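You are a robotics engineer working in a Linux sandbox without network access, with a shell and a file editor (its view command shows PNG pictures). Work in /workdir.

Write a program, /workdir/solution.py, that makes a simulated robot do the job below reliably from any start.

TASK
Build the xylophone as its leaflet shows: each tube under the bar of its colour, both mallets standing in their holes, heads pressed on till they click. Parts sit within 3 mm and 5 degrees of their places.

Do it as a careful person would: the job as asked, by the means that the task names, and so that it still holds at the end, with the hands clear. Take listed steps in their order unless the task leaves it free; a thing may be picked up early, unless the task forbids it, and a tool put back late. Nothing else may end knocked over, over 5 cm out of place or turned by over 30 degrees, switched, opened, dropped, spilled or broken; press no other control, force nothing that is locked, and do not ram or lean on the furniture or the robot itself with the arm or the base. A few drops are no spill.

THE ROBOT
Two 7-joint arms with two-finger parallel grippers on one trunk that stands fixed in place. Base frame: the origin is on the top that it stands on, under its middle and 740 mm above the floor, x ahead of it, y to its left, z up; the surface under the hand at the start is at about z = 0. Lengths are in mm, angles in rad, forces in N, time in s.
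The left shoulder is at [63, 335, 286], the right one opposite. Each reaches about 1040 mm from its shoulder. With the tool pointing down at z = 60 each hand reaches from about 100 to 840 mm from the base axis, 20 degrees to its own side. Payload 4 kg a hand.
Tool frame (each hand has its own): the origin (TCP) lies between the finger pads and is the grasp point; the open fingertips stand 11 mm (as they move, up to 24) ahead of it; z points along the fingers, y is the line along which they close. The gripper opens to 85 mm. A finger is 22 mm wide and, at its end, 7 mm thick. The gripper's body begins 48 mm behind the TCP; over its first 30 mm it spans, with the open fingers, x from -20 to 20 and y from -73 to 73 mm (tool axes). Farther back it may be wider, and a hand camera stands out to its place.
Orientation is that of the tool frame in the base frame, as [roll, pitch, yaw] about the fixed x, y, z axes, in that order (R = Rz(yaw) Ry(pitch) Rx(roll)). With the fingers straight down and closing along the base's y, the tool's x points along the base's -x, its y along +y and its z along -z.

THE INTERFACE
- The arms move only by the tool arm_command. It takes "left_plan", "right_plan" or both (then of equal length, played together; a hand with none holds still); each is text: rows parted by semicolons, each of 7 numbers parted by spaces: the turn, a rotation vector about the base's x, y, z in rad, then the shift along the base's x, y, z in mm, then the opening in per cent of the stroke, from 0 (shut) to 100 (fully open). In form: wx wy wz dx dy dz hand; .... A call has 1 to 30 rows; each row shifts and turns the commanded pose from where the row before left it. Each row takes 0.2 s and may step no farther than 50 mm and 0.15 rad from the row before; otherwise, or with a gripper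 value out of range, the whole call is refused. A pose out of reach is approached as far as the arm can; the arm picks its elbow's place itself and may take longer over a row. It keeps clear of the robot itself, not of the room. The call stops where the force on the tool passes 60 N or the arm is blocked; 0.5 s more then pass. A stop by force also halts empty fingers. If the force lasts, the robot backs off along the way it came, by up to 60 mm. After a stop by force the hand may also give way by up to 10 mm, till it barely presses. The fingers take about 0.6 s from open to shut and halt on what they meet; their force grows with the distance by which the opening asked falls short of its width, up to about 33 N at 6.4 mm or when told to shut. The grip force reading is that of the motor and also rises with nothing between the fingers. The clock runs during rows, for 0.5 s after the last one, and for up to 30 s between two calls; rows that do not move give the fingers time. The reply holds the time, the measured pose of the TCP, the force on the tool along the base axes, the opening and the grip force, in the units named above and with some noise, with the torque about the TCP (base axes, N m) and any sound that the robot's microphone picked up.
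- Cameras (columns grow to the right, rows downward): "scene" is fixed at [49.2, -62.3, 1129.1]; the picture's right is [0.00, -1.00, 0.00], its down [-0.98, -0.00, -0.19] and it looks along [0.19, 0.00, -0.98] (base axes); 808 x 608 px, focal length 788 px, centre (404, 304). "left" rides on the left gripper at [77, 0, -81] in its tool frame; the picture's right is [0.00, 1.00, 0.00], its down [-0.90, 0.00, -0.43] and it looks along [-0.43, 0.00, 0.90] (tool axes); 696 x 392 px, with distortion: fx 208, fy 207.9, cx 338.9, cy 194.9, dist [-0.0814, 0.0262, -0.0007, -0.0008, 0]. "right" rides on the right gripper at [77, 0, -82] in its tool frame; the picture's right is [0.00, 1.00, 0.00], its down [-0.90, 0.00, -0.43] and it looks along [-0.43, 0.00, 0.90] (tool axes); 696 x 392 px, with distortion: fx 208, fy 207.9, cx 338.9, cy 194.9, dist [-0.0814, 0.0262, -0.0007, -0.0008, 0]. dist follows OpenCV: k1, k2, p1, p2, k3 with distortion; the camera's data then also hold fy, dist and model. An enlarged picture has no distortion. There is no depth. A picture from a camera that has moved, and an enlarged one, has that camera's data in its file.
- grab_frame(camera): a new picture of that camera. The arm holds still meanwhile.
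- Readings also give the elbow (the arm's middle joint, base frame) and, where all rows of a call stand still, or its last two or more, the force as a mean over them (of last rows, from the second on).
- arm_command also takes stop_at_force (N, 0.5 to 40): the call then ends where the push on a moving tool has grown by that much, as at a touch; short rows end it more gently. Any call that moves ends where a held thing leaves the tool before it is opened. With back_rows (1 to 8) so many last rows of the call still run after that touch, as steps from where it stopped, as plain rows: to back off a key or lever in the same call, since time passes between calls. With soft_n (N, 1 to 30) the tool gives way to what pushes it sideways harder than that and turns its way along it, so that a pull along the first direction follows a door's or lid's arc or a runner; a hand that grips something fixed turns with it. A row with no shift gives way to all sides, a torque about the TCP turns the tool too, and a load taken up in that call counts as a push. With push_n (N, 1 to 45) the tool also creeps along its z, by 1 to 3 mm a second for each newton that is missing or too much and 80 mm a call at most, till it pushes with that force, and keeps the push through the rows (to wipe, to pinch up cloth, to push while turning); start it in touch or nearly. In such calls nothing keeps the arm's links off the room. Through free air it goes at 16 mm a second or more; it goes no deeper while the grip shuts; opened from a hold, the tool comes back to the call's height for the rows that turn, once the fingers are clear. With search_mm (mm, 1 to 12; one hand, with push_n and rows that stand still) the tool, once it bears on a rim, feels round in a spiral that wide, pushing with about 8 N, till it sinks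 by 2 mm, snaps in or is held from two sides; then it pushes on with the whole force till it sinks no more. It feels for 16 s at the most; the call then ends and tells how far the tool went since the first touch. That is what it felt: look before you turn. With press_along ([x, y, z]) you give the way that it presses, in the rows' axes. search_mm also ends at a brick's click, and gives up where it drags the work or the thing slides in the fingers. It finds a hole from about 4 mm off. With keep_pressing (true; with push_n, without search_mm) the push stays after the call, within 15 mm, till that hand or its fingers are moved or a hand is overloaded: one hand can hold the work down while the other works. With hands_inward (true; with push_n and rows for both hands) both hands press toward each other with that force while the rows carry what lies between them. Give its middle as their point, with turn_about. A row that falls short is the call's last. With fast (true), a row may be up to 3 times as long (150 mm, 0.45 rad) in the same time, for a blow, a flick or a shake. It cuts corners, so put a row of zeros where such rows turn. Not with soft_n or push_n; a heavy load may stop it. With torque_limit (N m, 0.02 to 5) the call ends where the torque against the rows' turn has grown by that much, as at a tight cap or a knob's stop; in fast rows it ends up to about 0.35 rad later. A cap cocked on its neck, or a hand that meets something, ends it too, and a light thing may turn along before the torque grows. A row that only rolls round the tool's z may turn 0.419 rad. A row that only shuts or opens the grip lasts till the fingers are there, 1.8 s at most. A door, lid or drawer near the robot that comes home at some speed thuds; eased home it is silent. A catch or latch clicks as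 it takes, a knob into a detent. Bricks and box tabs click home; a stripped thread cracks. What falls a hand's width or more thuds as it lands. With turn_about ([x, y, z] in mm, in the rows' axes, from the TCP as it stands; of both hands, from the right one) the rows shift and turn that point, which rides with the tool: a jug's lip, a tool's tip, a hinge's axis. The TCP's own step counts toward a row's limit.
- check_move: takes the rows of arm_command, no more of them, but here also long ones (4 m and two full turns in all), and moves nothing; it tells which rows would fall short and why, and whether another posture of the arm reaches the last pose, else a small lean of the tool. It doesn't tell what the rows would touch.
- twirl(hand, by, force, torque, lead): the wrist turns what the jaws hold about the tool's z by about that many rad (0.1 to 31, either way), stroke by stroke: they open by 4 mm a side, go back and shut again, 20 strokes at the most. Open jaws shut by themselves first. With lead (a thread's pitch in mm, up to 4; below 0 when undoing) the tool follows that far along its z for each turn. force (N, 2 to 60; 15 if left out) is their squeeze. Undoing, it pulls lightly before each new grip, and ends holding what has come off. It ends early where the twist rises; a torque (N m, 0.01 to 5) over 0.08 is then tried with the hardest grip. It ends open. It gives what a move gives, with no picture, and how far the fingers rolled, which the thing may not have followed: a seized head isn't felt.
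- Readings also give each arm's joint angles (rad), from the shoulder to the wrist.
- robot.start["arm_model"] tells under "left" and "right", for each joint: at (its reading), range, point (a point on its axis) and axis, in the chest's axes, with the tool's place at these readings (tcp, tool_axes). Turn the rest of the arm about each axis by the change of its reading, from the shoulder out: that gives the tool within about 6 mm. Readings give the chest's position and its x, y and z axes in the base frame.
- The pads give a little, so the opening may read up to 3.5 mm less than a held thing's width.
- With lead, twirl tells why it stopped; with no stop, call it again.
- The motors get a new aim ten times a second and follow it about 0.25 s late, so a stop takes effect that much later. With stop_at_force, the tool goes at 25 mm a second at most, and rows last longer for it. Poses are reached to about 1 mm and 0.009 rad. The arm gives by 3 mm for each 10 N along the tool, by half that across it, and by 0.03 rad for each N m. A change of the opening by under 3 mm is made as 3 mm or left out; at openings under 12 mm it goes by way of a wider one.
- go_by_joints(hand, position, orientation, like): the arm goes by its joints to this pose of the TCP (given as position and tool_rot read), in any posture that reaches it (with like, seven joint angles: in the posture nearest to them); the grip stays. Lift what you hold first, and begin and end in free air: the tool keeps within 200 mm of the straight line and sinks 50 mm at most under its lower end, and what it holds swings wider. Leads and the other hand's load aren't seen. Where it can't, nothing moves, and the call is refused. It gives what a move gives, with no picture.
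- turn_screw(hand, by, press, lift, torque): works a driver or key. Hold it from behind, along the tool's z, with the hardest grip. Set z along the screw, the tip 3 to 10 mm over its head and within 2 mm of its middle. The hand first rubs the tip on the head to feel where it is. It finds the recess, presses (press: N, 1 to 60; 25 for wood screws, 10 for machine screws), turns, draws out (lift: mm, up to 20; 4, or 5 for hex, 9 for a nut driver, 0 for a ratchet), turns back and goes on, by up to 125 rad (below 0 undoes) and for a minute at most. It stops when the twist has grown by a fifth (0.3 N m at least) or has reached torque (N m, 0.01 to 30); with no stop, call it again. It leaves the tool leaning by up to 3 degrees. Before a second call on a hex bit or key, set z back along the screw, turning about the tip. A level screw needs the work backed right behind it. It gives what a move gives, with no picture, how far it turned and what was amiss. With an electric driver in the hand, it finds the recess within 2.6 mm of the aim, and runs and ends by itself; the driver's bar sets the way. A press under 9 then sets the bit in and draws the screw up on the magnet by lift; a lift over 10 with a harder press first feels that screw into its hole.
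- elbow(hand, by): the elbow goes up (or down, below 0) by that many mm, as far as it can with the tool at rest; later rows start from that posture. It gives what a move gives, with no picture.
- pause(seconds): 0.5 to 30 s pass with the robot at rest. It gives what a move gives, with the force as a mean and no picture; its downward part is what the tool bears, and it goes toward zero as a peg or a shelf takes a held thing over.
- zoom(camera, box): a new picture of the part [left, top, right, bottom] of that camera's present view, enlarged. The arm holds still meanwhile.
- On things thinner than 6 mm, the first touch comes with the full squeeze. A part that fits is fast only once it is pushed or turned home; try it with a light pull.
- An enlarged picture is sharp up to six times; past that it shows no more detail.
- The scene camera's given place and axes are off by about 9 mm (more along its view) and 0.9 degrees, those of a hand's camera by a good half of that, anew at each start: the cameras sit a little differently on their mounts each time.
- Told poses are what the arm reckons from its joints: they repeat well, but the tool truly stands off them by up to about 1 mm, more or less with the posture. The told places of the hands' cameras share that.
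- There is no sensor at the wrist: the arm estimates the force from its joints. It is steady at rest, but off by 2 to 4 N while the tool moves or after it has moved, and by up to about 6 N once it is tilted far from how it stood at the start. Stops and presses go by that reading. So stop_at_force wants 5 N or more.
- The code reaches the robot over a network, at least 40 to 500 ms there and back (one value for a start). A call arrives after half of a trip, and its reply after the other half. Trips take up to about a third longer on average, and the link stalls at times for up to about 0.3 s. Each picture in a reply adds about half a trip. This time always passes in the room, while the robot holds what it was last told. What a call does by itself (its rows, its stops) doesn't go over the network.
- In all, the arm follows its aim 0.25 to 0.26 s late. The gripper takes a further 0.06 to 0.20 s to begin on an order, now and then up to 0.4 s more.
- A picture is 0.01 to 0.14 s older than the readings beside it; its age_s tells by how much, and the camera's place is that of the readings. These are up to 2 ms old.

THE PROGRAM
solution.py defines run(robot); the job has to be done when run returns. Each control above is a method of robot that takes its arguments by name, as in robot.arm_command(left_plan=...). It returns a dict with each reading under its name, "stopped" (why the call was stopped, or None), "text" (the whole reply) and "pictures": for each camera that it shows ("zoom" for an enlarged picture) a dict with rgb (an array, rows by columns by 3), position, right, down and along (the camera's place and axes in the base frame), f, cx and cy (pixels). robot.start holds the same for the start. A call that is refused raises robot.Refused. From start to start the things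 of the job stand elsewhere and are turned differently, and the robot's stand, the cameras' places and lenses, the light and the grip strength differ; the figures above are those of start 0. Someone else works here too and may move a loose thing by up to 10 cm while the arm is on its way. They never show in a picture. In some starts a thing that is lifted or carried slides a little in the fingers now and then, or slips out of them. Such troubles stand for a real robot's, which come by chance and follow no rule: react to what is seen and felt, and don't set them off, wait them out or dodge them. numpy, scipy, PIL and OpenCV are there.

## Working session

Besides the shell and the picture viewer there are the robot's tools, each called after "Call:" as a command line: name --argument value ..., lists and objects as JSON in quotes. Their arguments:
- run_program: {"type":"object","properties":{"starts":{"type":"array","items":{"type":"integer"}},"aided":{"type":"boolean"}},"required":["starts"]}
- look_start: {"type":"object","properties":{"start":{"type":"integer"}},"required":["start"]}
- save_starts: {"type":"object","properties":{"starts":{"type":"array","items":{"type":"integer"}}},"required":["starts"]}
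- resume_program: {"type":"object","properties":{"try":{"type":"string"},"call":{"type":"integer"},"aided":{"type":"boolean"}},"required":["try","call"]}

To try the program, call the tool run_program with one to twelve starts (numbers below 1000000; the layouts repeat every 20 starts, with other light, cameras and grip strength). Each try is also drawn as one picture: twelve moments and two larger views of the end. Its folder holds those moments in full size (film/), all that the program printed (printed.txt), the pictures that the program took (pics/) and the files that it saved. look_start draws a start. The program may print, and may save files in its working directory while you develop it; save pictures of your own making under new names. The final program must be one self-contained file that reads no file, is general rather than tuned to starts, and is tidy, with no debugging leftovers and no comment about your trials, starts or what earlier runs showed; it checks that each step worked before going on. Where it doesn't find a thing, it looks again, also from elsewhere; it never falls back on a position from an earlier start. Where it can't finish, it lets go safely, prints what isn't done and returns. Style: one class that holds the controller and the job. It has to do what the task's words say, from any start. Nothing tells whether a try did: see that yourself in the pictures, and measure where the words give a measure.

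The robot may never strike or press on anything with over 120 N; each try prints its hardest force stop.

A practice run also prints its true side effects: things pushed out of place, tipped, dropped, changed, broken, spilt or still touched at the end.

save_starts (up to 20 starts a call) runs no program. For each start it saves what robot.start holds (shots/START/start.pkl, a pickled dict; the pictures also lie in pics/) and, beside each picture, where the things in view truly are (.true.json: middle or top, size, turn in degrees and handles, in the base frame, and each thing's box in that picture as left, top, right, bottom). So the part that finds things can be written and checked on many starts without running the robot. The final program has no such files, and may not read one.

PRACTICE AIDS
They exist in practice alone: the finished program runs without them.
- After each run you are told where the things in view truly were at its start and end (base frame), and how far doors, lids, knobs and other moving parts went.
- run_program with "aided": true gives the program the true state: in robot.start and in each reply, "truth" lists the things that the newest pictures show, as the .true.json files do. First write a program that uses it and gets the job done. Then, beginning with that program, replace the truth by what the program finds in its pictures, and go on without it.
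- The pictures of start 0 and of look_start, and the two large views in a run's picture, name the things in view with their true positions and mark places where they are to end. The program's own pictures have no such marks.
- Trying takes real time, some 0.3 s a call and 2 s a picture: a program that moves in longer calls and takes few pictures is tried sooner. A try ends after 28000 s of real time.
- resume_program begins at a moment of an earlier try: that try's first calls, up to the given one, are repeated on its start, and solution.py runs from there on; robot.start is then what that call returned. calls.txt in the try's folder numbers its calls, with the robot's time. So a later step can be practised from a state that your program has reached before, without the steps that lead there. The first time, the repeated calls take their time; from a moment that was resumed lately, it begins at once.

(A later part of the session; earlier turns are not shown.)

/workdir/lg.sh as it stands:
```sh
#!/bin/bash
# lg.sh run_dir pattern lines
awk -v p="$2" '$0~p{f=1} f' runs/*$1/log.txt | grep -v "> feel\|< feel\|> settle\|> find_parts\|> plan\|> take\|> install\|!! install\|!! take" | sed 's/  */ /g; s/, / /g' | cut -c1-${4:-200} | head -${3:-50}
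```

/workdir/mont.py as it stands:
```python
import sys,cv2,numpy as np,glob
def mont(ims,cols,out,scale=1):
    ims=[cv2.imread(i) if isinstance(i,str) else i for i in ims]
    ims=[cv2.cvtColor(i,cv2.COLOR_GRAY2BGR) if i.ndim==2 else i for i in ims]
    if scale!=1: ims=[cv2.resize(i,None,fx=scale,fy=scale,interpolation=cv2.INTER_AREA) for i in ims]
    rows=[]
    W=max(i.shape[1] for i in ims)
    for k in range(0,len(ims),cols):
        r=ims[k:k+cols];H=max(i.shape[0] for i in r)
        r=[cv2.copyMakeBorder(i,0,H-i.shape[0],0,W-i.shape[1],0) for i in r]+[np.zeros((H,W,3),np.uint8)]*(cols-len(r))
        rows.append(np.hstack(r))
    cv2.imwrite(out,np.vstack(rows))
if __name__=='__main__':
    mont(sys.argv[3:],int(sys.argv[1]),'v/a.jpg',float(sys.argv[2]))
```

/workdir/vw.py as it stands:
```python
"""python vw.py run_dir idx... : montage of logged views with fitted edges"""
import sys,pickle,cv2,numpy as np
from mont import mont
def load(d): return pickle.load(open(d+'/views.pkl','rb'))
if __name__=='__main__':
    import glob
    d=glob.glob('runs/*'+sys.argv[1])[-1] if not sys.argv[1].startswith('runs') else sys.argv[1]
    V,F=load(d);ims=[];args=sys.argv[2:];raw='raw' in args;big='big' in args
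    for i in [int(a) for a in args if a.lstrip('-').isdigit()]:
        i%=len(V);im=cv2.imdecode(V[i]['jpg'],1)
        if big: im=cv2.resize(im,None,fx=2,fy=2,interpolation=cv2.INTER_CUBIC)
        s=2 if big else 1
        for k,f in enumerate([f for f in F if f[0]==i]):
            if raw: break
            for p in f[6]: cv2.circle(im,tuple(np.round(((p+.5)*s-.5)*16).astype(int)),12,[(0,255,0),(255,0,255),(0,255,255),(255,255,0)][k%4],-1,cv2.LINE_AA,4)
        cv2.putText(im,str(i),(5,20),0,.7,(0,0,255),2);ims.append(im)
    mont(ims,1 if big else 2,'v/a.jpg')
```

```bash
cd /workdir && ./lg.sh 012_start127 "insert mallet head" 60 300 | sed -n 23,36p;  ./lg.sh 012_start120 "insert mallet head" 60 300 | sed -n 23,36p | cut -c1-260; python vw.py 012_start127 88 89 90 91
```

```text
 594.7 #359 arm l 6 {'stop_at_force': 8.0} [361.4 -176.8 228.8] F [1.0 -0.5 1.6] gap 24.8 q 0.9 0.8 -0.2 1.0 0.2 1.4 -0.3 
 596.6 < enter True
 596.6 #360 arm l 15 {'push_n': 28 'press_along': [0 0 -1]} [364.0 -181.2 213.6] F [-0.4 -1.2 27.6] gap 24.8 q 0.9 0.8 -0.2 1.1 0.2 1.3 -0.4 heard: snap
 600.4 #361 arm l 1 [363.9 -180.9 214.1] F [-0.2 0.0 -1.2] gap 31.2 q 0.9 0.7 -0.2 1.1 0.2 1.3 -0.4 
 602.9 #362 arm l 4 [361.6 -176.5 216.1] F [0.6 -0.2 -3.3] gap 31.2 q 0.9 0.8 -0.2 1.0 0.2 1.4 -0.3 
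 604.5 !! insert RuntimeError('the left hand did not get there')
 604.5 < plan {hand=left take={tool=<359.8 -176.6 220.0|-119 0> gap=45.00 cost=0.25} seating={tool=<359.8 -176.6 220.0|-119 0> drop=0 cost=0.25} cost=0.50}
 604.5 > travel <359.8 -176.6 340.0|-119 0>
 604.5 #364 arm l 15 [359.3 -176.4 339.7] F [2.0 -1.0 -3.8] gap 85.2 q 0.9 0.8 -0.5 0.7 0.3 1.7 0.9 
 609.5 TRUE mallet stick [362.0 -175.0 116.0] 107.0 2
 609.5 TRUE mallet head [364.0 -177.0 199.0] 135.0 1
 609.5 < find_parts []
 609.5 > survey
 609.5 #366 arm l 1 [359.3 -176.4 339.6] F [1.9 -1.1 -3.8] gap 85.2 q 0.9 0.8 -0.5 0.7 0.3 1.7 0.9 
 548.1 #389 arm r 2 [412.5 -222.8 238.0] F [0.0 -1.4 -2.0] gap 24.8 q -0.2 0.3 -0.6 1.8 0.2 1.1 -0.2 
 549.1 #390 arm r 6 {'stop_at_force': 8.0} [413.0 -223.2 229.6] F [-0.2 -1.6 1.0] gap 24.8 q -0.2 0.3 -0.6 1.8 0.2 1.1 -0.2 stopped in row 6 (right hand): 
 551.2 #391 arm r 2 [412.6 -223.1 235.8] F [0.9 -0.6 -1.0] gap 24.8 q -0.2 0.3 -0.6 1.8 0.2 1.1 -0.2 
 552.2 #392 arm r 2 [406.0 -224.0 238.3] F [1.3 -2.5 -1.4] gap 24.8 q -0.2 0.3 -0.6 1.8 0.2 1.1 -0.2 
 553.1 #393 arm r 2 [406.0 -224.0 238.3] F [1.4 -2.5 -1.4] gap 24.8 q -0.2 0.3 -0.6 1.8 0.2 1.1 -0.2 
 554.1 #394 arm r 2 [406.8 -224.9 238.2] F [0.9 -1.5 -1.1] gap 24.8 q -0.2 0.3 -0.6 1.8 0.2 1.1 -0.2 
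 555.1 #395 arm r 6 {'stop_at_force': 8.0} [407.6 -223.9 234.2] F [0.8 -1.3 -1.1] gap 24.8 q -0.2 0.3 -0.6 1.9 0.2 1.1 -0.2 stopped in row 6 (right hand): 
 556.9 #396 arm r 2 [406.9 -224.6 239.7] F [1.6 -0.8 -1.5] gap 24.8 q -0.2 0.3 -0.6 1.8 0.2 1.1 -0.2 
 557.8 #397 arm r 2 [415.0 -222.7 237.9] F [1.3 -1.7 0.6] gap 24.8 q -0.2 0.3 -0.6 1.8 0.2 1.1 -0.2 
 558.8 #398 arm r 6 {'stop_at_force': 8.0} [415.1 -222.7 234.1] F [1.6 -0.5 0.7] gap 24.8 q -0.2 0.3 -0.6 1.8 0.2 1.1 -0.2 stopped in row 6 (right hand): 
 560.7 #399 arm r 2 [414.3 -222.5 239.5] F [1.7 -2.4 -0.9] gap 24.8 q -0.2 0.3 -0.6 1.8 0.2 1.1 -0.2 
 561.7 #400 arm r 2 [410.5 -225.2 238.3] F [1.1 -0.5 -0.2] gap 24.8 q -0.2 0.3 -0.6 1.8 0.2 1.1 -0.2 
 562.7 #401 arm r 2 [410.5 -225.1 238.1] F [1.2 -0.5 -0.3] gap 24.8 q -0.2 0.3 -0.6 1.8 0.2 1.1 -0.2 
 563.7 #402 arm r 6 {'stop_at_force': 8.0} [411.1 -224.4 229.5] F [0.1 -0.8 5.5] gap 24.8 q -0.2 0.3 -0.6 1.9 0.2 1.1 -0.2 
```

View /workdir/v/a.jpg

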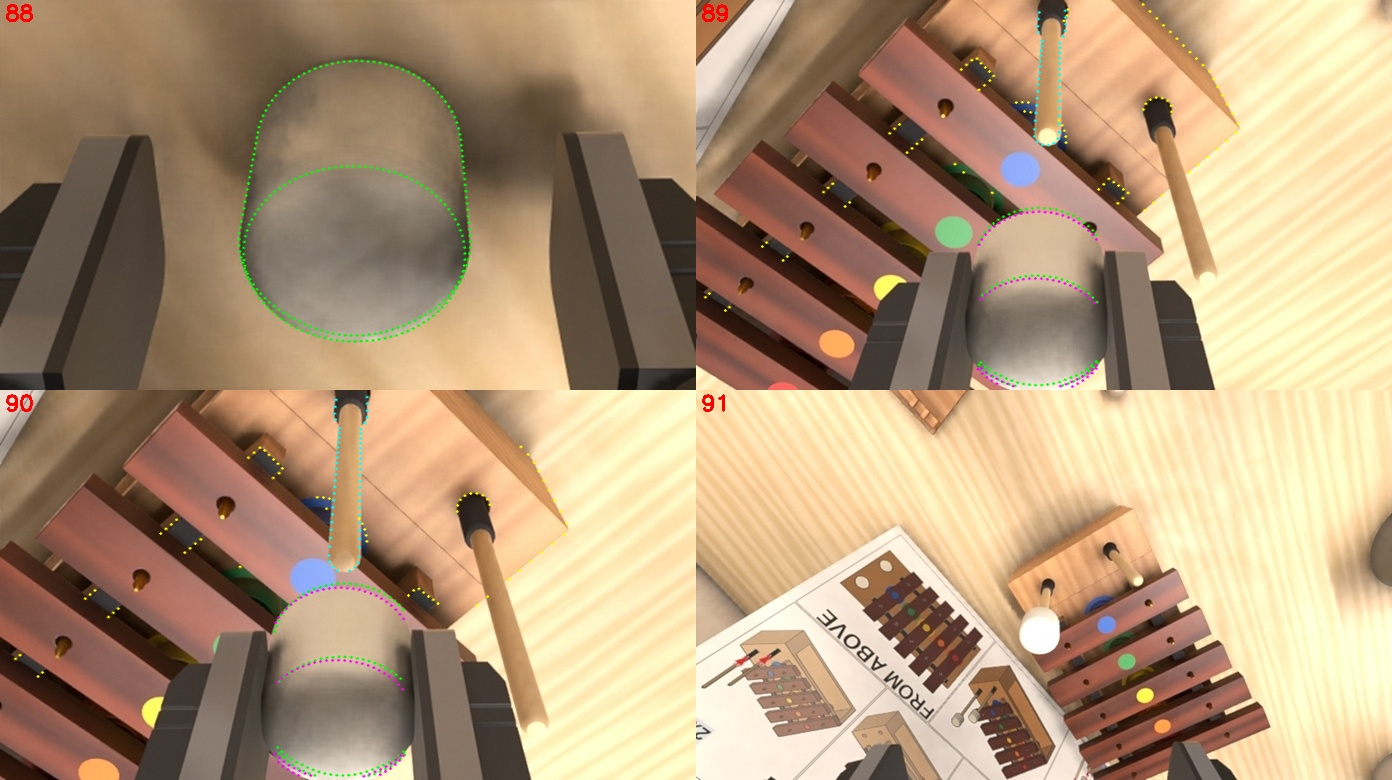

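```bash
cd /workdir && for s in 120 124 126; do ./lg.sh 012_start$s "push_n" 3 200; done; grep -h "< enter\|> enter\|#.*stop_at_force" runs/012_start12*/log.txt | awk '/> enter/{n=0;name=$4" "$5;f=1} /#/{if(f)n++} /< enter/{printf "%s:%d; ",name,n;f=0}'; echo; grep "xylophone leaflet" -c runs/012_start127/log.txt; grep -n "travel\|go_by" runs/012_start127/log.txt | awk '{gsub(/[<>|]/," ");print}' | awk '$4>480 || $5>480' | sed 's/  */ /g' | head
```

```text
 574.5 #411 arm r 15 {'push_n': 28 'press_along': [0 0 -1]} [413.5 -222.7 218.8] F [1.6 1.0 26.6] gap 24.8 q -0.1 0.3 -0.5 1.9 0.2 1.0 -0.2 heard: snap
 578.1 #412 arm r 1 [413.3 -223.1 219.3] F [0.3 -0.8 -2.9] gap 30.8 q -0.1 0.3 -0.5 1.9 0.2 1.0 -0.2 
 580.1 #413 arm r 4 [410.2 -223.6 231.9] F [1.0 -0.2 -0.2] gap 30.8 q -0.2 0.3 -0.5 1.9 0.2 1.1 -0.2 
 522.5 #360 arm r 15 {'push_n': 28 'press_along': [0 0 -1]} [364.4 -71.2 217.6] F [-0.4 -1.1 26.7] gap 24.4 q 0.6 0.5 -0.2 1.6 0.1 1.3 0.0 heard: snap
 526.2 #361 arm r 1 [364.2 -71.4 218.5] F [-0.8 0.1 1.5] gap 31.2 q 0.6 0.5 -0.2 1.6 0.1 1.3 0.0 
 528.1 #362 arm r 4 [362.9 -73.1 230.7] F [-0.4 1.9 0.1] gap 31.2 q 0.6 0.4 -0.2 1.6 0.1 1.3 0.0 
 516.5 #380 arm r 15 {'push_n': 28 'press_along': [0 0 -1]} [413.4 -223.1 219.9] F [0.0 -0.2 27.6] gap 24.8 q 0.0 0.3 -0.3 1.9 0.1 1.0 -0.1 heard: snap
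 520.1 #381 arm r 1 [412.9 -222.8 220.3] F [0.1 -0.8 0.5] gap 30.9 q 0.0 0.3 -0.3 1.9 0.1 1.0 -0.1 
 522.0 #382 arm r 4 [409.3 -223.6 231.9] F [1.0 0.3 -0.2] gap 30.9 q 0.0 0.2 -0.3 1.9 0.1 1.1 -0.1 
red tube:1; orange tube:1; yellow tube:1; green tube:1; blue tube:1; red bar:1; orange bar:1; yellow bar:1; green bar:1; blue bar:1; mallet stick:2; mallet stick:7; mallet stick:4; mallet head:7; mallet head:1; red tube:1; orange tube:1; yellow tube:1; green tube:1; blue tube:1; red bar:1; orange bar:1; yellow bar:1; green bar:7; blue bar:1; mallet stick:1; mallet stick:1; mallet head:1; red tube:1; orange tube:1; yellow tube:1; green tube:1; blue tube:1; red bar:1; orange bar:1; yellow bar:1; green bar:1; blue bar:2; mallet stick:1; mallet stick:2; mallet head:7; mallet head:1; red tube:1; orange tube:1; yellow tube:1; green tube:1; blue tube:1; red bar:1; orange bar:1; yellow bar:1; green bar:1; blue bar:1; mallet stick:2; mallet stick:4; mallet head:3; 
0
3: 3.0 go_by_joints 150.0 650.0 400.0 74 0 
18: 33.9 travel 150.0 650.0 400.0 74 0 
236: 238.9 travel 150.0 650.0 400.0 74 0 
238: 247.4 travel 575.1 -340.5 173.3 -74 11 
488: 441.1 travel 150.0 650.0 400.0 74 0 
659: 626.3 travel 150.0 650.0 400.0 74 0 
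```

```bash
cd /workdir && ./lg.sh 012_start124 "insert green bar" 40 150 | grep -v "arm [lr] 2 \[" | cut -c1-150 | head -22; echo;  for s in 120 127; do ./lg.sh 012_start$s "insert mallet stick" 400 170 | awk '/insert mallet head/{exit} /TRUE mallet stick.* [0-9]$|measure_grip|> enter|stop_at|< enter|follow_frame/' | sed "s/{'stop_at_force': 8.0}//; s/gap.*//; s/measure_grip stick//; s/follow_frame frame/frame/" | head -42; done
```

```text
 354.4 > insert green bar
 354.4 > travel <335.6 18.3 197.1|0 20>
 354.4 #241 arm l 12 [336.1 18.6 196.8] F [0.6 -0.9 -1.1] gap 28.1 q 0.4 0.6 -0.4 1.5 -0.0 1.3 -0.8 
 357.6 TRUE green-dot bar [330.0 19.0 174.0] 90.0 0
 357.6 fit measure_grip bar view65 at [330.1 18.7 167.2] d [ 0.001 -0. 0.003] [-0. 1.1 0. ] agree 0.93 0.85
 357.6 fit measure_grip bar view65 at [329.7 18.8 167.5] d [-0.001 0.003 0.003] [-0.5 1.1 0.3] agree 0.98 0.85
 357.6 fit follow_frame frame view65 at [328.9 39.8 0. ] d [-0. -0. -0.001] [-0.3 0.5 -0. ] agree 0.93 0.16
 357.6 #243 arm l 3 [335.4 17.7 159.5] F [0.0 -0.1 -0.7] gap 28.1 q 0.4 0.6 -0.4 1.6 -0.0 1.2 -0.8 
 359.2 TRUE green-dot bar [329.0 18.0 137.0] 90.0 0
 359.2 fit measure_grip bar view66 at [329.5 17.4 130.5] d [-0.002 0. 0.001] [-0. -0.1 -0. ] agree 0.97 0.86
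 359.2 fit measure_grip bar view66 at [329.5 17.4 130.5] d [-0.001 0.002 0.001] [ 0. -0.1 0.1] agree 0.97 0.86
 359.2 fit follow_frame frame view66 at [329.1 39.5 0. ] d [-0. 0. -0.] [ 0.2 -0.3 0. ] agree 0.89 0.18
 359.2 > enter green bar <335.7 17.3 141.7|0 19>
 360.7 #246 arm l 6 {'stop_at_force': 8.0} [335.6 18.0 139.0] F [-0.3 0.9 -1.8] gap 28.1 q 0.4 0.7 -0.4 1.6 -0.0 1.2 -0.8 stopped in row 6 (left hand)
 366.8 #251 arm l 6 {'stop_at_force': 8.0} [334.2 16.8 141.3] F [0.2 -0.4 0.3] gap 28.1 q 0.5 0.7 -0.4 1.6 -0.0 1.2 -0.8 stopped in row 6 (left hand):
 370.6 #254 arm l 6 {'stop_at_force': 8.0} [338.0 17.0 141.9] F [0.0 0.0 -1.0] gap 28.1 q 0.4 0.7 -0.4 1.6 -0.0 1.2 -0.8 stopped in row 6 (left hand):
 377.5 #260 arm l 6 {'stop_at_force': 8.0} [332.1 16.8 142.1] F [-0.4 -0.5 0.4] gap 28.1 q 0.5 0.7 -0.4 1.6 -0.0 1.2 -0.8 stopped in row 5 (left hand)
 381.2 #263 arm l 6 {'stop_at_force': 8.0} [339.3 18.1 142.1] F [0.5 -0.4 0.4] gap 28.1 q 0.4 0.7 -0.4 1.6 -0.0 1.2 -0.8 stopped in row 6 (left hand):
 385.1 #266 arm l 6 {'stop_at_force': 8.0} [335.6 15.4 141.8] F [0.5 0.7 0.0] gap 28.1 q 0.5 0.7 -0.4 1.6 -0.0 1.2 -0.8 stopped in row 6 (left hand): 
 388.9 #269 arm l 6 {'stop_at_force': 8.0} [335.3 18.8 134.9] F [1.5 -0.4 -0.7] gap 28.1 q 0.5 0.7 -0.4 1.6 -0.0 1.1 -0.8 
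 390.7 < enter True
 390.7 #270 arm l 2 {'stop_at_force': 8.0} [335.3 18.9 128.6] F [0.3 0.9 -0.9] gap 28.1 q 0.5 0.7 -0.4 1.6 -0.0 1.1 -0.8 

 420.2 TRUE mallet stick [412.0 -225.0 218.0] 135.0 0
 420.2 fit  view77 at [ 411.2 -225.3 131.4] d [0.002 0.001 0. ] [-0. 0. 0.] agree 0.89 0.58
 420.2 fit  view77 at [ 410.5 -225.7 131.3] d [-0.003 0.008 -0. ] [-0.7 -0.4 -0.1] agree 0.91 0.58
 420.2 fit frame view77 at [ 376.8 -109.2 0.1] d [-0. -0. -0.005] [-0.4 1.7 0. ] agree 0.89 0.10
 421.7 TRUE mallet stick [411.0 -224.0 181.0] 135.0 1
 421.7 fit  view78 at [ 409.7 -223.6 93.5] d [0.001 0. 0. ] [-0. 0. -0.] agree 0.91 0.58
 421.7 fit  view78 at [ 408.4 -224.3 93.6] d [-0.007 0.014 -0. ] [-1.3 -0.7 0.1] agree 0.89 0.58
 421.7 fit frame view78 at [ 377.7 -109.2 0.1] d [0. 0. 0.001] [ 0.9 -0.1 -0. ] agree 0.95 0.09
 421.7 > enter mallet stick <422.1 -217.0 185.8|30 43>
 423.0 #294 arm r 6  [422.0 -217.1 183.9] F [1.1 1.0 3.2] 
 427.9 #298 arm r 6  [419.8 -218.2 178.2] F [0.4 2.0 4.0] 
 429.6 < enter True
 429.6 #299 arm r 8  [420.4 -218.1 141.3] F [0.5 -0.1 2.9] 
 436.1 TRUE mallet stick [411.0 -224.0 116.0] 135.0 0
 436.1 fit frame view79 at [ 377.5 -109.4 0.1] d [ 0. 0. -0.003] [-0.1 -0.2 -0. ] agree 0.90 0.10
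 447.2 #310 arm r 8  [390.6 -464.0 32.7] F [1.1 0.6 2.6] 
 462.3 TRUE mallet stick [347.0 -224.0 218.0] 157.0 1
 462.3 fit  view83 at [ 346.9 -224.7 131.3] d [-0.001 -0.003 -0. ] [ 0.5 -0.1 0. ] agree 0.84 0.58
 462.3 fit  view83 at [ 346.5 -225.9 131.3] d [-0.012 -0. -0. ] [ 0.1 -1.4 0. ] agree 0.91 0.56
 462.3 fit frame view83 at [ 377.3 -109.1 0.1] d [ 0. -0. -0.002] [-0.2 0.3 -0. ] agree 1.00 0.04
 463.8 TRUE mallet stick [345.0 -223.0 181.0] 157.0 1
 463.8 fit  view84 at [ 344.9 -223.8 93.4] d [0. 0.001 0. ] [-0. 0. -0.] agree 0.87 0.58
 463.8 fit  view84 at [ 343.9 -227.6 94.1] d [-0.035 0.011 0. ] [-1.1 -3.7 0.7] agree 0.90 0.57
 463.8 fit frame view84 at [ 377.5 -108.7 0. ] d [ 0. 0. -0.] [ 0.1 0.4 -0. ] agree 0.99 0.04
 463.8 > enter mallet stick <349.1 -210.7 185.5|75 42>
 465.2 #321 arm r 6  [349.6 -210.7 184.2] F [0.5 1.0 3.3] 
 470.0 #325 arm r 6  [349.0 -212.9 184.0] F [1.2 0.4 3.5] 
 473.7 #328 arm r 6  [349.6 -208.6 184.2] F [2.0 -1.0 2.4] 
 477.6 #331 arm r 6  [348.0 -215.0 183.6] F [0.3 1.4 2.9] 
 484.3 #337 arm r 6  [350.1 -205.9 184.1] F [1.5 0.7 2.1] 
 489.2 #341 arm r 6  [350.9 -211.4 184.1] F [0.7 0.1 3.8] 
 493.0 #344 arm r 6  [347.3 -210.3 184.0] F [1.9 1.1 2.5] 
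 495.8 < enter False
 496.8 TRUE mallet stick [346.0 -222.0 180.0] 155.0 4
 496.8 fit  view85 at [ 345.2 -223.7 93.8] d [0.002 0.006 0. ] [-0.6 0.2 -0. ] agree 0.91 0.58
 496.8 fit  view85 at [ 345.6 -222.1 93.4] d [0.016 0.002 0. ] [-0.2 1.7 -0.4] agree 0.90 0.59
 496.8 fit frame view85 at [ 377.7 -108.8 0. ] d [ 0. 0. -0.] [ 0.3 -0.1 -0. ] agree 0.96 0.05
 496.8 > enter mallet stick <349.2 -210.7 185.7|75 43>
 498.1 #349 arm r 6  [349.0 -210.4 183.8] F [0.0 0.4 4.6] 
 503.8 #354 arm r 6  [349.0 -213.0 183.9] F [0.7 0.9 5.0] 
 509.6 #359 arm r 6  [349.4 -208.0 184.0] F [1.3 0.5 3.5] 
 513.3 #362 arm r 6  [348.8 -215.3 179.1] F [1.0 -1.6 0.9] 
 473.8 TRUE mallet stick [361.0 -176.0 217.0] 108.0 1
 473.8 fit  view77 at [ 360.9 -176.6 130.6] d [ 0.002 0.001 -0. ] [-0.2 0.4 -0. ] agree 0.88 0.58
 473.8 fit  view77 at [ 359.1 -177.6 130.6] d [-0.008 0.019 -0. ] [-2. -0.6 0. ] agree 0.96 0.56
 473.8 fit frame view77 at [328.1 -59.8 -0.1] d [ 0. -0. -0.001] [ 0.7 0.9 -0. ] agree 0.94 0.10
 475.8 TRUE mallet stick [361.0 -175.0 181.0] 108.0 1
 475.8 fit  view78 at [ 361. -175.9 94. ] d [ 0. 0. -0.] [-0. 0. -0.] agree 0.93 0.58
 475.8 fit  view78 at [ 359. -177. 94.1] d [-0.011 0.02 -0. ] [-1.9 -1.1 0.1] agree 0.92 0.57
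 475.8 fit frame view78 at [327.7 -59.7 -0.1] d [ 0. -0. 0.003] [-0.5 0.1 -0. ] agree 0.95 0.09
 475.8 > enter mallet stick <372.2 -167.8 185.8|30 42>
 477.5 #289 arm r 6  [372.0 -167.3 184.5] F [1.0 -0.2 2.2] 
 485.3 #295 arm r 6  [370.6 -168.4 179.0] F [0.4 -0.9 0.5] 
 487.2 < enter True
 487.2 #296 arm r 8  [370.3 -169.0 141.4] F [1.0 -0.5 0.7] 
 494.0 TRUE mallet stick [360.0 -175.0 116.0] 106.0 0
 494.0 fit frame view79 at [327.9 -59.7 -0.1] d [-0. 0. -0.003] [ 0.3 -0. 0. ] agree 0.87 0.11
 506.9 #307 arm r 8  [361.7 -367.2 33.2] F [1.0 0.3 1.1] 
 523.0 TRUE mallet stick [296.0 -175.0 218.0] 178.0 2
 523.0 fit  view83 at [ 296.6 -175.7 131.4] d [ 0.001 0.002 -0. ] [-0.4 0.1 -0. ] agree 0.78 0.58
 523.0 fit  view83 at [ 295.6 -179.2 131.7] d [-0.032 0.011 -0. ] [-1.4 -3.4 0.3] agree 0.90 0.55
 523.0 fit frame view83 at [327.8 -59.5 -0.1] d [ 0. 0. -0.001] [-0.2 0.3 -0. ] agree 1.00 0.04
 525.0 TRUE mallet stick [297.0 -174.0 180.0] 179.0 0
 525.0 fit  view84 at [ 297. -174.5 94.1] d [ 0. 0. -0.] [-0. 0. -0.] agree 0.92 0.58
 525.0 fit  view84 at [ 296. -178.2 94.8] d [-0.033 0.009 -0. ] [-1. -3.7 0.7] agree 0.93 0.57
 525.0 fit frame view84 at [327.9 -59.1 -0.1] d [0. 0. 0.] [ 0.2 0.3 -0. ] agree 1.00 0.05
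 525.0 > enter mallet stick <300.1 -160.9 185.6|74 41>
 526.6 #318 arm r 6  [300.1 -160.4 185.1] F [0.2 0.4 1.7] 
 530.9 #321 arm r 6  [299.0 -163.0 185.0] F [-0.1 -0.8 2.2] 
 535.0 #324 arm r 6  [301.1 -158.6 185.2] F [0.6 -0.3 2.0] 
 539.4 #327 arm r 6  [299.3 -165.0 178.9] F [0.0 0.4 1.1] 
 541.3 < enter True
 541.3 #328 arm r 8  [299.0 -165.3 141.5] F [-0.3 -1.1 2.4] 
 548.6 TRUE mallet stick [297.0 -174.0 116.0] 178.0 0
 548.6 fit frame view85 at [327.5 -59.6 -0.1] d [0. 0. 0.] [-0.5 -0.4 -0. ] agree 0.98 0.03
 570.8 #343 arm l 8  [210.8 -192.7 32.9] F [0.3 -0.9 -1.2] 
```

View /workdir/runs/012_start127/film.png

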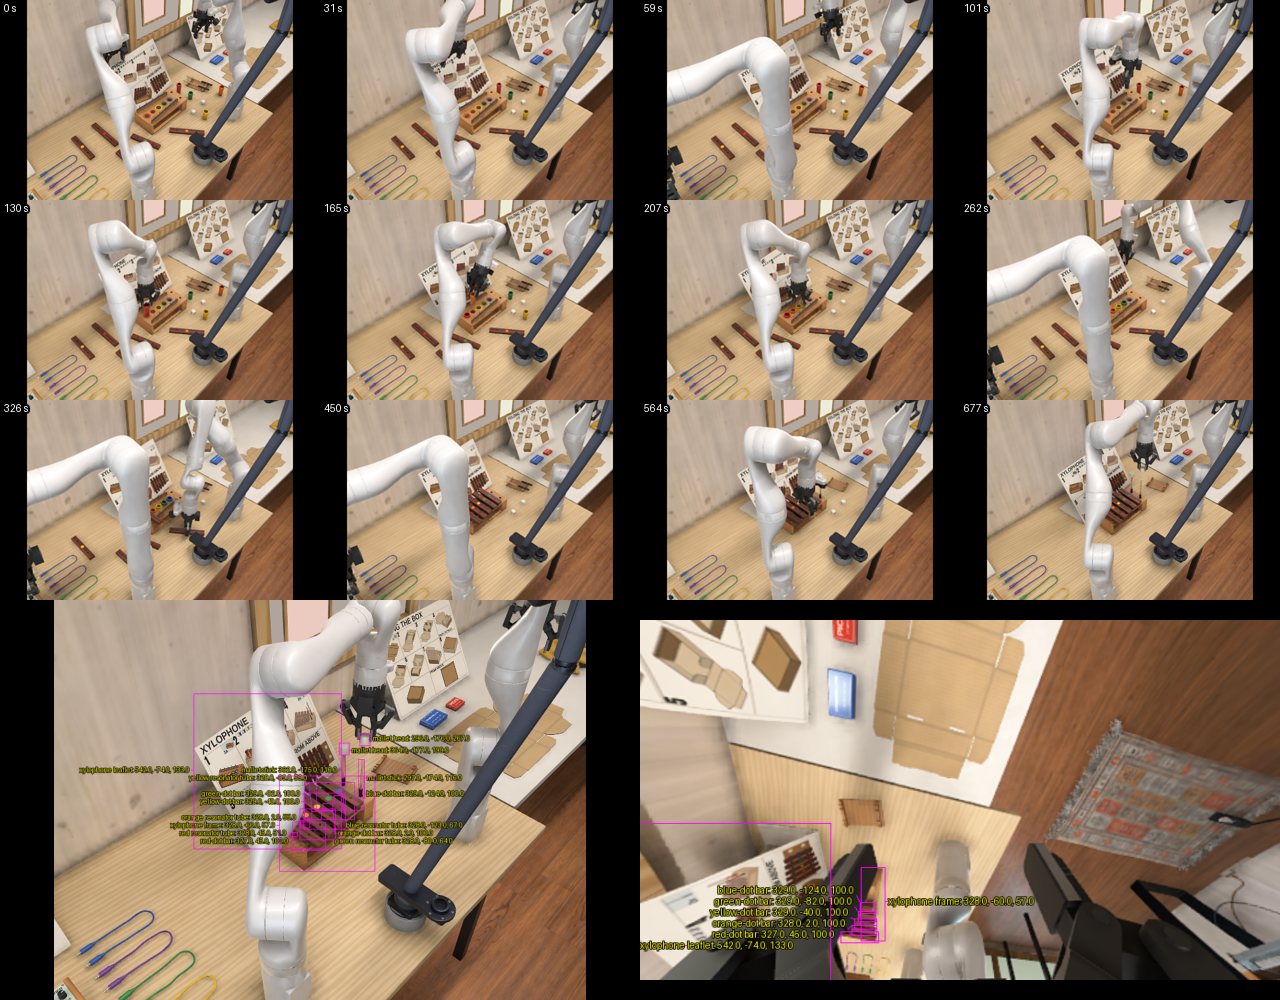

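```bash
cd /workdir && ls && wc -l src/*.py harness.py && cat src/a_geometry.py src/b_models.py
```

```text
ba0.pkl
build.sh
col.py
collect.py
dev.py
ed.py
harness.py
lg.sh
lib.py
mont.py
old
pics
rect.py
runs
rv.py
shots
solution.py
src
start0
t1.py
t2.py
t3.py
t4.py
t5.py
t6.py
t7.py
t8.py
t9.py
truth.py
v
view.py
vw.py
  199 src/a_geometry.py
  118 src/b_models.py
  214 src/c_vision.py
   32 src/d_map.py
   78 src/d_search.py
  154 src/e_paths.py
  511 src/f_job.py
   69 harness.py
 1375 total
"""Builds the xylophone of the leaflet: tubes, bars, mallet sticks, mallet heads.

Every thing is a model of convex solids and flat circles. The same models serve to find
the things in the hand cameras' pictures, to measure a part between the fingers, and to
draw the height map on which grips and ways are checked. Lengths are in mm, angles in
rad, and a pose is a 4 x 4 matrix.
"""
from functools import lru_cache
from itertools import product
from types import SimpleNamespace as Record

import cv2
import numpy as np
from scipy.linalg import block_diag
from scipy.ndimage import maximum_filter1d
from scipy.optimize import least_squares
from scipy.spatial import ConvexHull
from scipy.spatial.transform import Rotation

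DEG = np.pi / 180
UP = np.array([0.0, 0.0, 1.0])
HANDS = ("left", "right")


# ---------------------------------------------------------------- geometry

def pose(position=(0, 0, 0), turn=(0, 0, 0)):
    result = np.eye(4)
    result[:3, :3] = cv2.Rodrigues(np.array(turn, float))[0]
    result[:3, 3] = position
    return result


def pose_from_axes(position, x, y, z):
    result = pose(position)
    result[:3, :3] = Rotation.from_matrix(np.column_stack([x, y, z])).as_matrix()
    return result


def inverse(frame):
    return np.linalg.inv(frame)


def apply(frame, points):
    return np.asarray(points, float) @ frame[:3, :3].T + frame[:3, 3]


def raised(frame, height):
    return pose(height * UP) @ frame


def difference(start, end):
    """The turn and the shift, in base axes, that lead from one pose to another."""
    turn = Rotation.from_matrix(end[:3, :3] @ start[:3, :3].T).as_rotvec()
    return np.r_[turn, end[:3, 3] - start[:3, 3]]


def nudged(frame, step, pivot=None):
    """The pose turned about a pivot (by default its origin) and shifted, in base axes."""
    pivot = frame[:3, 3] if pivot is None else pivot
    return pose(pivot + step[3:], step[:3]) @ pose(-pivot) @ frame


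def unit(vector):
    return vector / np.linalg.norm(vector, axis=-1, keepdims=True)


def downward(position, yaw, pitch=0.0):
    """A tool pose with the fingers down and the camera on the side given by yaw."""
    return pose(position, yaw * UP) @ pose(turn=(np.pi, 0, 0)) @ pose(turn=(0, pitch, 0))


def circle(radius, centre=(0, 0, 0), count=48):
    angles = np.linspace(0, 2 * np.pi, count, endpoint=False)
    return radius * np.column_stack([np.cos(angles), np.sin(angles), 0 * angles]) + centre


def lathe(*profile, count=48):
    return np.vstack([circle(radius, (0, 0, z), count) for radius, z in profile])


def block(xs, ys, zs):
    return np.array(list(product(xs, ys, zs)), float)


def prism(xs, corners):
    return np.array([(x, y, z) for x in xs for y, z in corners], float)


def skin(solids, spacing):
    """Points spread over the surface of convex solids."""
    points = []
    for solid in solids:
        for a, b, c in solid[ConvexHull(solid).simplices]:
            count = int(np.linalg.norm([a - b, b - c, c - a], axis=1).max() / spacing) + 1
            i, j = np.triu_indices(count + 1)
            points.append(a + np.outer(i, b - a) / count + np.outer(j - i, c - a) / count)
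    points = np.vstack(points)
    corners = np.vstack(solids)
    kept = np.unique(np.round(points / (0.6 * spacing)), axis=0, return_index=True)[1]
    return np.vstack([points[kept], corners])


# ---------------------------------------------------------------- the hand and the arm

STROKE = 85.0
PAD_HALF_WIDTH = 11.0


def finger_tip(gap):
    """How far the fingertips stand ahead of the TCP at an opening."""
    return np.sqrt(57.5 ** 2 - (gap / 2 - 5.5) ** 2) - 33.0


@lru_cache(maxsize=None)
def finger_solids(gap):
    y, tip = gap / 2, finger_tip(gap)
    knuckle = -88 + 0.3 * (STROKE - gap)
    side = [
        block((-11, 11), (y, y + 7.5), (tip - 38, tip)),
        prism((-9, 9), [(y + 5, tip - 5), (y + 12.5, tip - 6), (y + 32, tip - 47),
                        (y + 2, tip - 47)]),
        prism((-15, 15), [(y + 21, tip - 45), (y + 33, tip - 48), (69, knuckle),
                          (64, knuckle - 8), (30, -88)]),
        prism((-20, 20), [(y + 1, tip - 38), (y + 14, tip - 40), (20, -80), (6, -78)]),
    ]
    return side + [solid * (1, -1, 1) for solid in side]


HAND_BODY = [
    prism((-20, 20), [(-22, -47), (22, -47), (43, -78), (-43, -78), (38, -95), (-38, -95)]),
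    lathe((30, -84), (40, -96), (40, -250), (48, -270), (48, -350), count=12),
    block((-59, -30), (-19, 19), (-118, -75)),
    prism((-17, 17), [(60, -87), (84, -75), (101, -106), (77, -119), (35, -126), (35, -112)]
          )[:, [1, 0, 2]],
    block((25, 73), (-47, 47), (-168, -134)),
]
BODY_POINTS = skin(HAND_BODY, 9)


@lru_cache(maxsize=None)
def finger_points(gap):
    return skin(finger_solids(gap), 5)


def hand_points(gap):
    return np.vstack([finger_points(gap), BODY_POINTS])


def read_arm(start, hand):
    """The arm's joints in the base frame, from the model that the robot gives."""
    model = start["arm_model"][hand]
    chest = pose_from_axes(start["chest position"], *start["chest axes"])
    return Record(at=np.array(model["at"]), range=np.array(model["range"]),
                  points=apply(chest, model["point"]),
                  axes=unit(np.array(model["axis"]) @ chest[:3, :3].T),
                  tool=chest @ pose_from_axes(model["tcp"], *model["tool_axes"]))


def forward(arm, angles):
    """The tool's pose, and each joint's point and axis, at these joint angles."""
    link, points, axes = np.eye(4), [], []
    for point, axis, angle in zip(arm.points, arm.axes, angles - arm.at):
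        points.append(apply(link, point))
        axes.append(link[:3, :3] @ axis)
        joint = pose(point, angle * axis)
        joint[:3, 3] -= joint[:3, :3] @ point
        link = link @ joint
    return link @ arm.tool, np.array(points), np.array(axes)


def posture(arm, target):
    """Joint angles that reach a pose with the elbow up and room to spare, or None."""
    wrist = apply(target, (0, 0, -310)) - arm.points[1]
    if not 265 < np.linalg.norm(wrist) < 722:
        return None
    heading = np.arctan2(wrist[1], wrist[0]) * arm.axes[0, 2]
    free = [0, 1, 3, 4, 5, 6]
    for swivel in (0, 0.5, -0.5, 1, -1):
        angles = np.array([heading + swivel, 0.4, swivel, 1.6, 0, 1.1, 0])
        for _ in range(25):
            tool, points, axes = forward(arm, angles)
            error = difference(tool, target) / (1, 1, 1, 300, 300, 300)
            if np.abs(error).max() < 2e-3:
                break
            slopes = np.hstack([axes, np.cross(axes, tool[:3, 3] - points) / 300])[free]
            step = np.linalg.solve(slopes @ slopes.T + 2e-3 * np.eye(6), slopes @ error)
            angles[free] += step * min(1, 0.8 / np.abs(step).max())
        else:
            continue
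        if np.cos(angles[4]) < -0.5:
            angles[4:] = angles[4] + np.pi, -angles[5], angles[6] + np.pi
        angles = (angles + np.pi) % (2 * np.pi) - np.pi
        spare = np.minimum(angles - arm.range[:, 0], arm.range[:, 1] - angles)
        if (spare > (0.2, 0.1, 0.1, 0.04, 0.2, 0.06, 0.15)).all() and points[3, 2] > 340:
            return angles
    return None




# ---------------------------------------------------------------- the things

NOTES = ("red", "orange", "yellow", "green", "blue")
TUBE_HEIGHTS = (75, 66, 58, 48, 42)
BAR_LENGTHS = (190, 179, 168, 157, 146)
RING_PLACES = (105, 63, 21, -21, -63)
MALLET_HOLES = ((32, -115), (-32, -115))
PIN_SHARE = 0.276
PLATE_TOP, RAIL_TOP, PIN_TOP = 76.0, 94.0, 113.0
COLLAR, BAR_THICKNESS, HEAD_HEIGHT = 12.0, 12.0, 23.0
STICK_LENGTH, HANDLE_LENGTH = 170.0, 70.0
HOLE_DEPTH, SOCKET_DEPTH = 45.0, 14.0


def solid(points, colour=None):
    return Record(points=points, colour=colour)


def mark(points, colour=None, outside=False):
    """A flat outline, anticlockwise from the side that shows, and the colour that it bounds."""
    return Record(points=points, colour=colour, outside=outside)


def tube_model(colour, height):
    neck = height - COLLAR
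    return Record(
        kind="tube", name=f"{colour} tube", colour=colour, height=height, width=30.0,
        solids=[solid(lathe((13.9, neck), (14.7, neck + 1), (14.7, height - 1), (13.9, height))),
                solid(lathe((10.8, 0), (12.3, 2), (12.3, neck)))],
        marks=[mark(circle(10.9, (0, 0, height)), "dark")])


def bar_model(colour, length):
    top = BAR_THICKNESS
    holes = [mark(circle(2.8, (x, 0, top))) for x in PIN_SHARE * np.array([-length, length])]
    return Record(
        kind="bar", name=f"{colour} bar", colour=colour, height=top, width=28.0,
        solids=[solid(block((-length / 2, length / 2), (-14, 14), (0, top)), "rosewood")],
        marks=[mark(circle(8, (0, 0, top)), colour)] + holes)


def stick_model():
    end = STICK_LENGTH
    return Record(
        kind="stick", name="mallet stick", colour="black", height=end, width=7.0,
        solids=[solid(lathe((4, 0), (5.35, 2), (5.35, HANDLE_LENGTH)), "black"),
                solid(lathe((3.25, HANDLE_LENGTH), (3.25, end - 2), (2.3, end)))],
        marks=[])


def head_model():
    top = HEAD_HEIGHT
    return Record(
        kind="head", name="mallet head", colour="white", height=top, width=25.0,
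        solids=[solid(lathe((11, 0), (12.5, 2), (12.5, top - 3), (10, top)))],
        marks=[mark(circle(11.8, (0, 0, top - 1)), "white")])


def frame_model():
    solids = [solid(block((-65, 65), (-135, 135), (0, PLATE_TOP)), "beech")]
    marks = [mark(circle(6.25, (x, y, PLATE_TOP)), "dark") for x, y in MALLET_HOLES]
    for colour, y in zip(NOTES, RING_PLACES):
        marks += [mark(circle(19, (0, y, PLATE_TOP)), colour),
                  mark(circle(14.66, (0, y, PLATE_TOP)), colour, outside=True)]
    for side in (-1, 1):
        pins = np.array([(side * PIN_SHARE * length, y, 0)
                         for length, y in zip(BAR_LENGTHS, RING_PLACES)])
        along = unit(pins[0] - pins[-1])
        across = 5.5 * np.cross(along, UP)
        first, last = pins[0] + 20 * along, pins[-1] - 20 * along
        strip = np.array([first + across, first - across, last - across, last + across])
        marks.append(mark(strip + RAIL_TOP * UP, "black"))
        solids.append(solid(np.vstack([strip + PLATE_TOP * UP, strip + RAIL_TOP * UP])))
        solids += [solid(lathe((2.5, RAIL_TOP), (2.5, PIN_TOP), count=8) + pin) for pin in pins]
    return Record(kind="frame", name="frame", solids=solids, marks=marks)


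def rest_model():
    beams = [solid(block((x - 5, x + 5), (-42, 42), (0, 21))) for x in (-52, 52)]
    return Record(kind="rest", solids=[solid(block((-60, 60), (-42, 42), (0, 5)))] + beams)


def leaflet_model():
    """The leaning sheet, with its origin in the middle of its foot."""
    sheet = np.array([(x, y, z) for x, z in ((0, 2), (193, 265)) for y in (-210, 210)], float)
    return Record(kind="leaflet", solids=[solid(sheet, "white")], marks=[])


FRAME, REST, LEAFLET = frame_model(), rest_model(), leaflet_model()
LEAFLET_STEPS = [block((x, 200), (-210, 210), (0, 1.37 * (x + 8))) for x in range(0, 193, 8)]


def kit():
    """The parts in the leaflet's order, each with its seat and how deep it goes in there."""
    def part(model, seat, depth, base=None):
        return Record(model=model, seat=pose(seat), depth=depth, base=base, pose=None,
                      seated=False, failures=[])

    tubes = [part(tube_model(colour, height), (0, y, PLATE_TOP + COLLAR - height), height - COLLAR)
             for colour, height, y in zip(NOTES, TUBE_HEIGHTS, RING_PLACES)]
    bars = [part(bar_model(colour, length), (0, y, RAIL_TOP), PIN_TOP - RAIL_TOP)
            for colour, length, y in zip(NOTES, BAR_LENGTHS, RING_PLACES)]
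    stick, head = stick_model(), head_model()
    sticks = [part(stick, (x, y, PLATE_TOP - HOLE_DEPTH), HOLE_DEPTH) for x, y in MALLET_HOLES]
    heads = [part(head, apply(base.seat, (0, 0, STICK_LENGTH - SOCKET_DEPTH)), SOCKET_DEPTH, base)
             for base in sticks]
    return tubes, bars, sticks, heads


def placed_solids(model, placed):
    return [apply(placed, part.points) for part in model.solids]


def middle_of(model, placed):
    """The middle of a part's first solid."""
    return apply(placed, model.solids[0].points.mean(axis=0))
```

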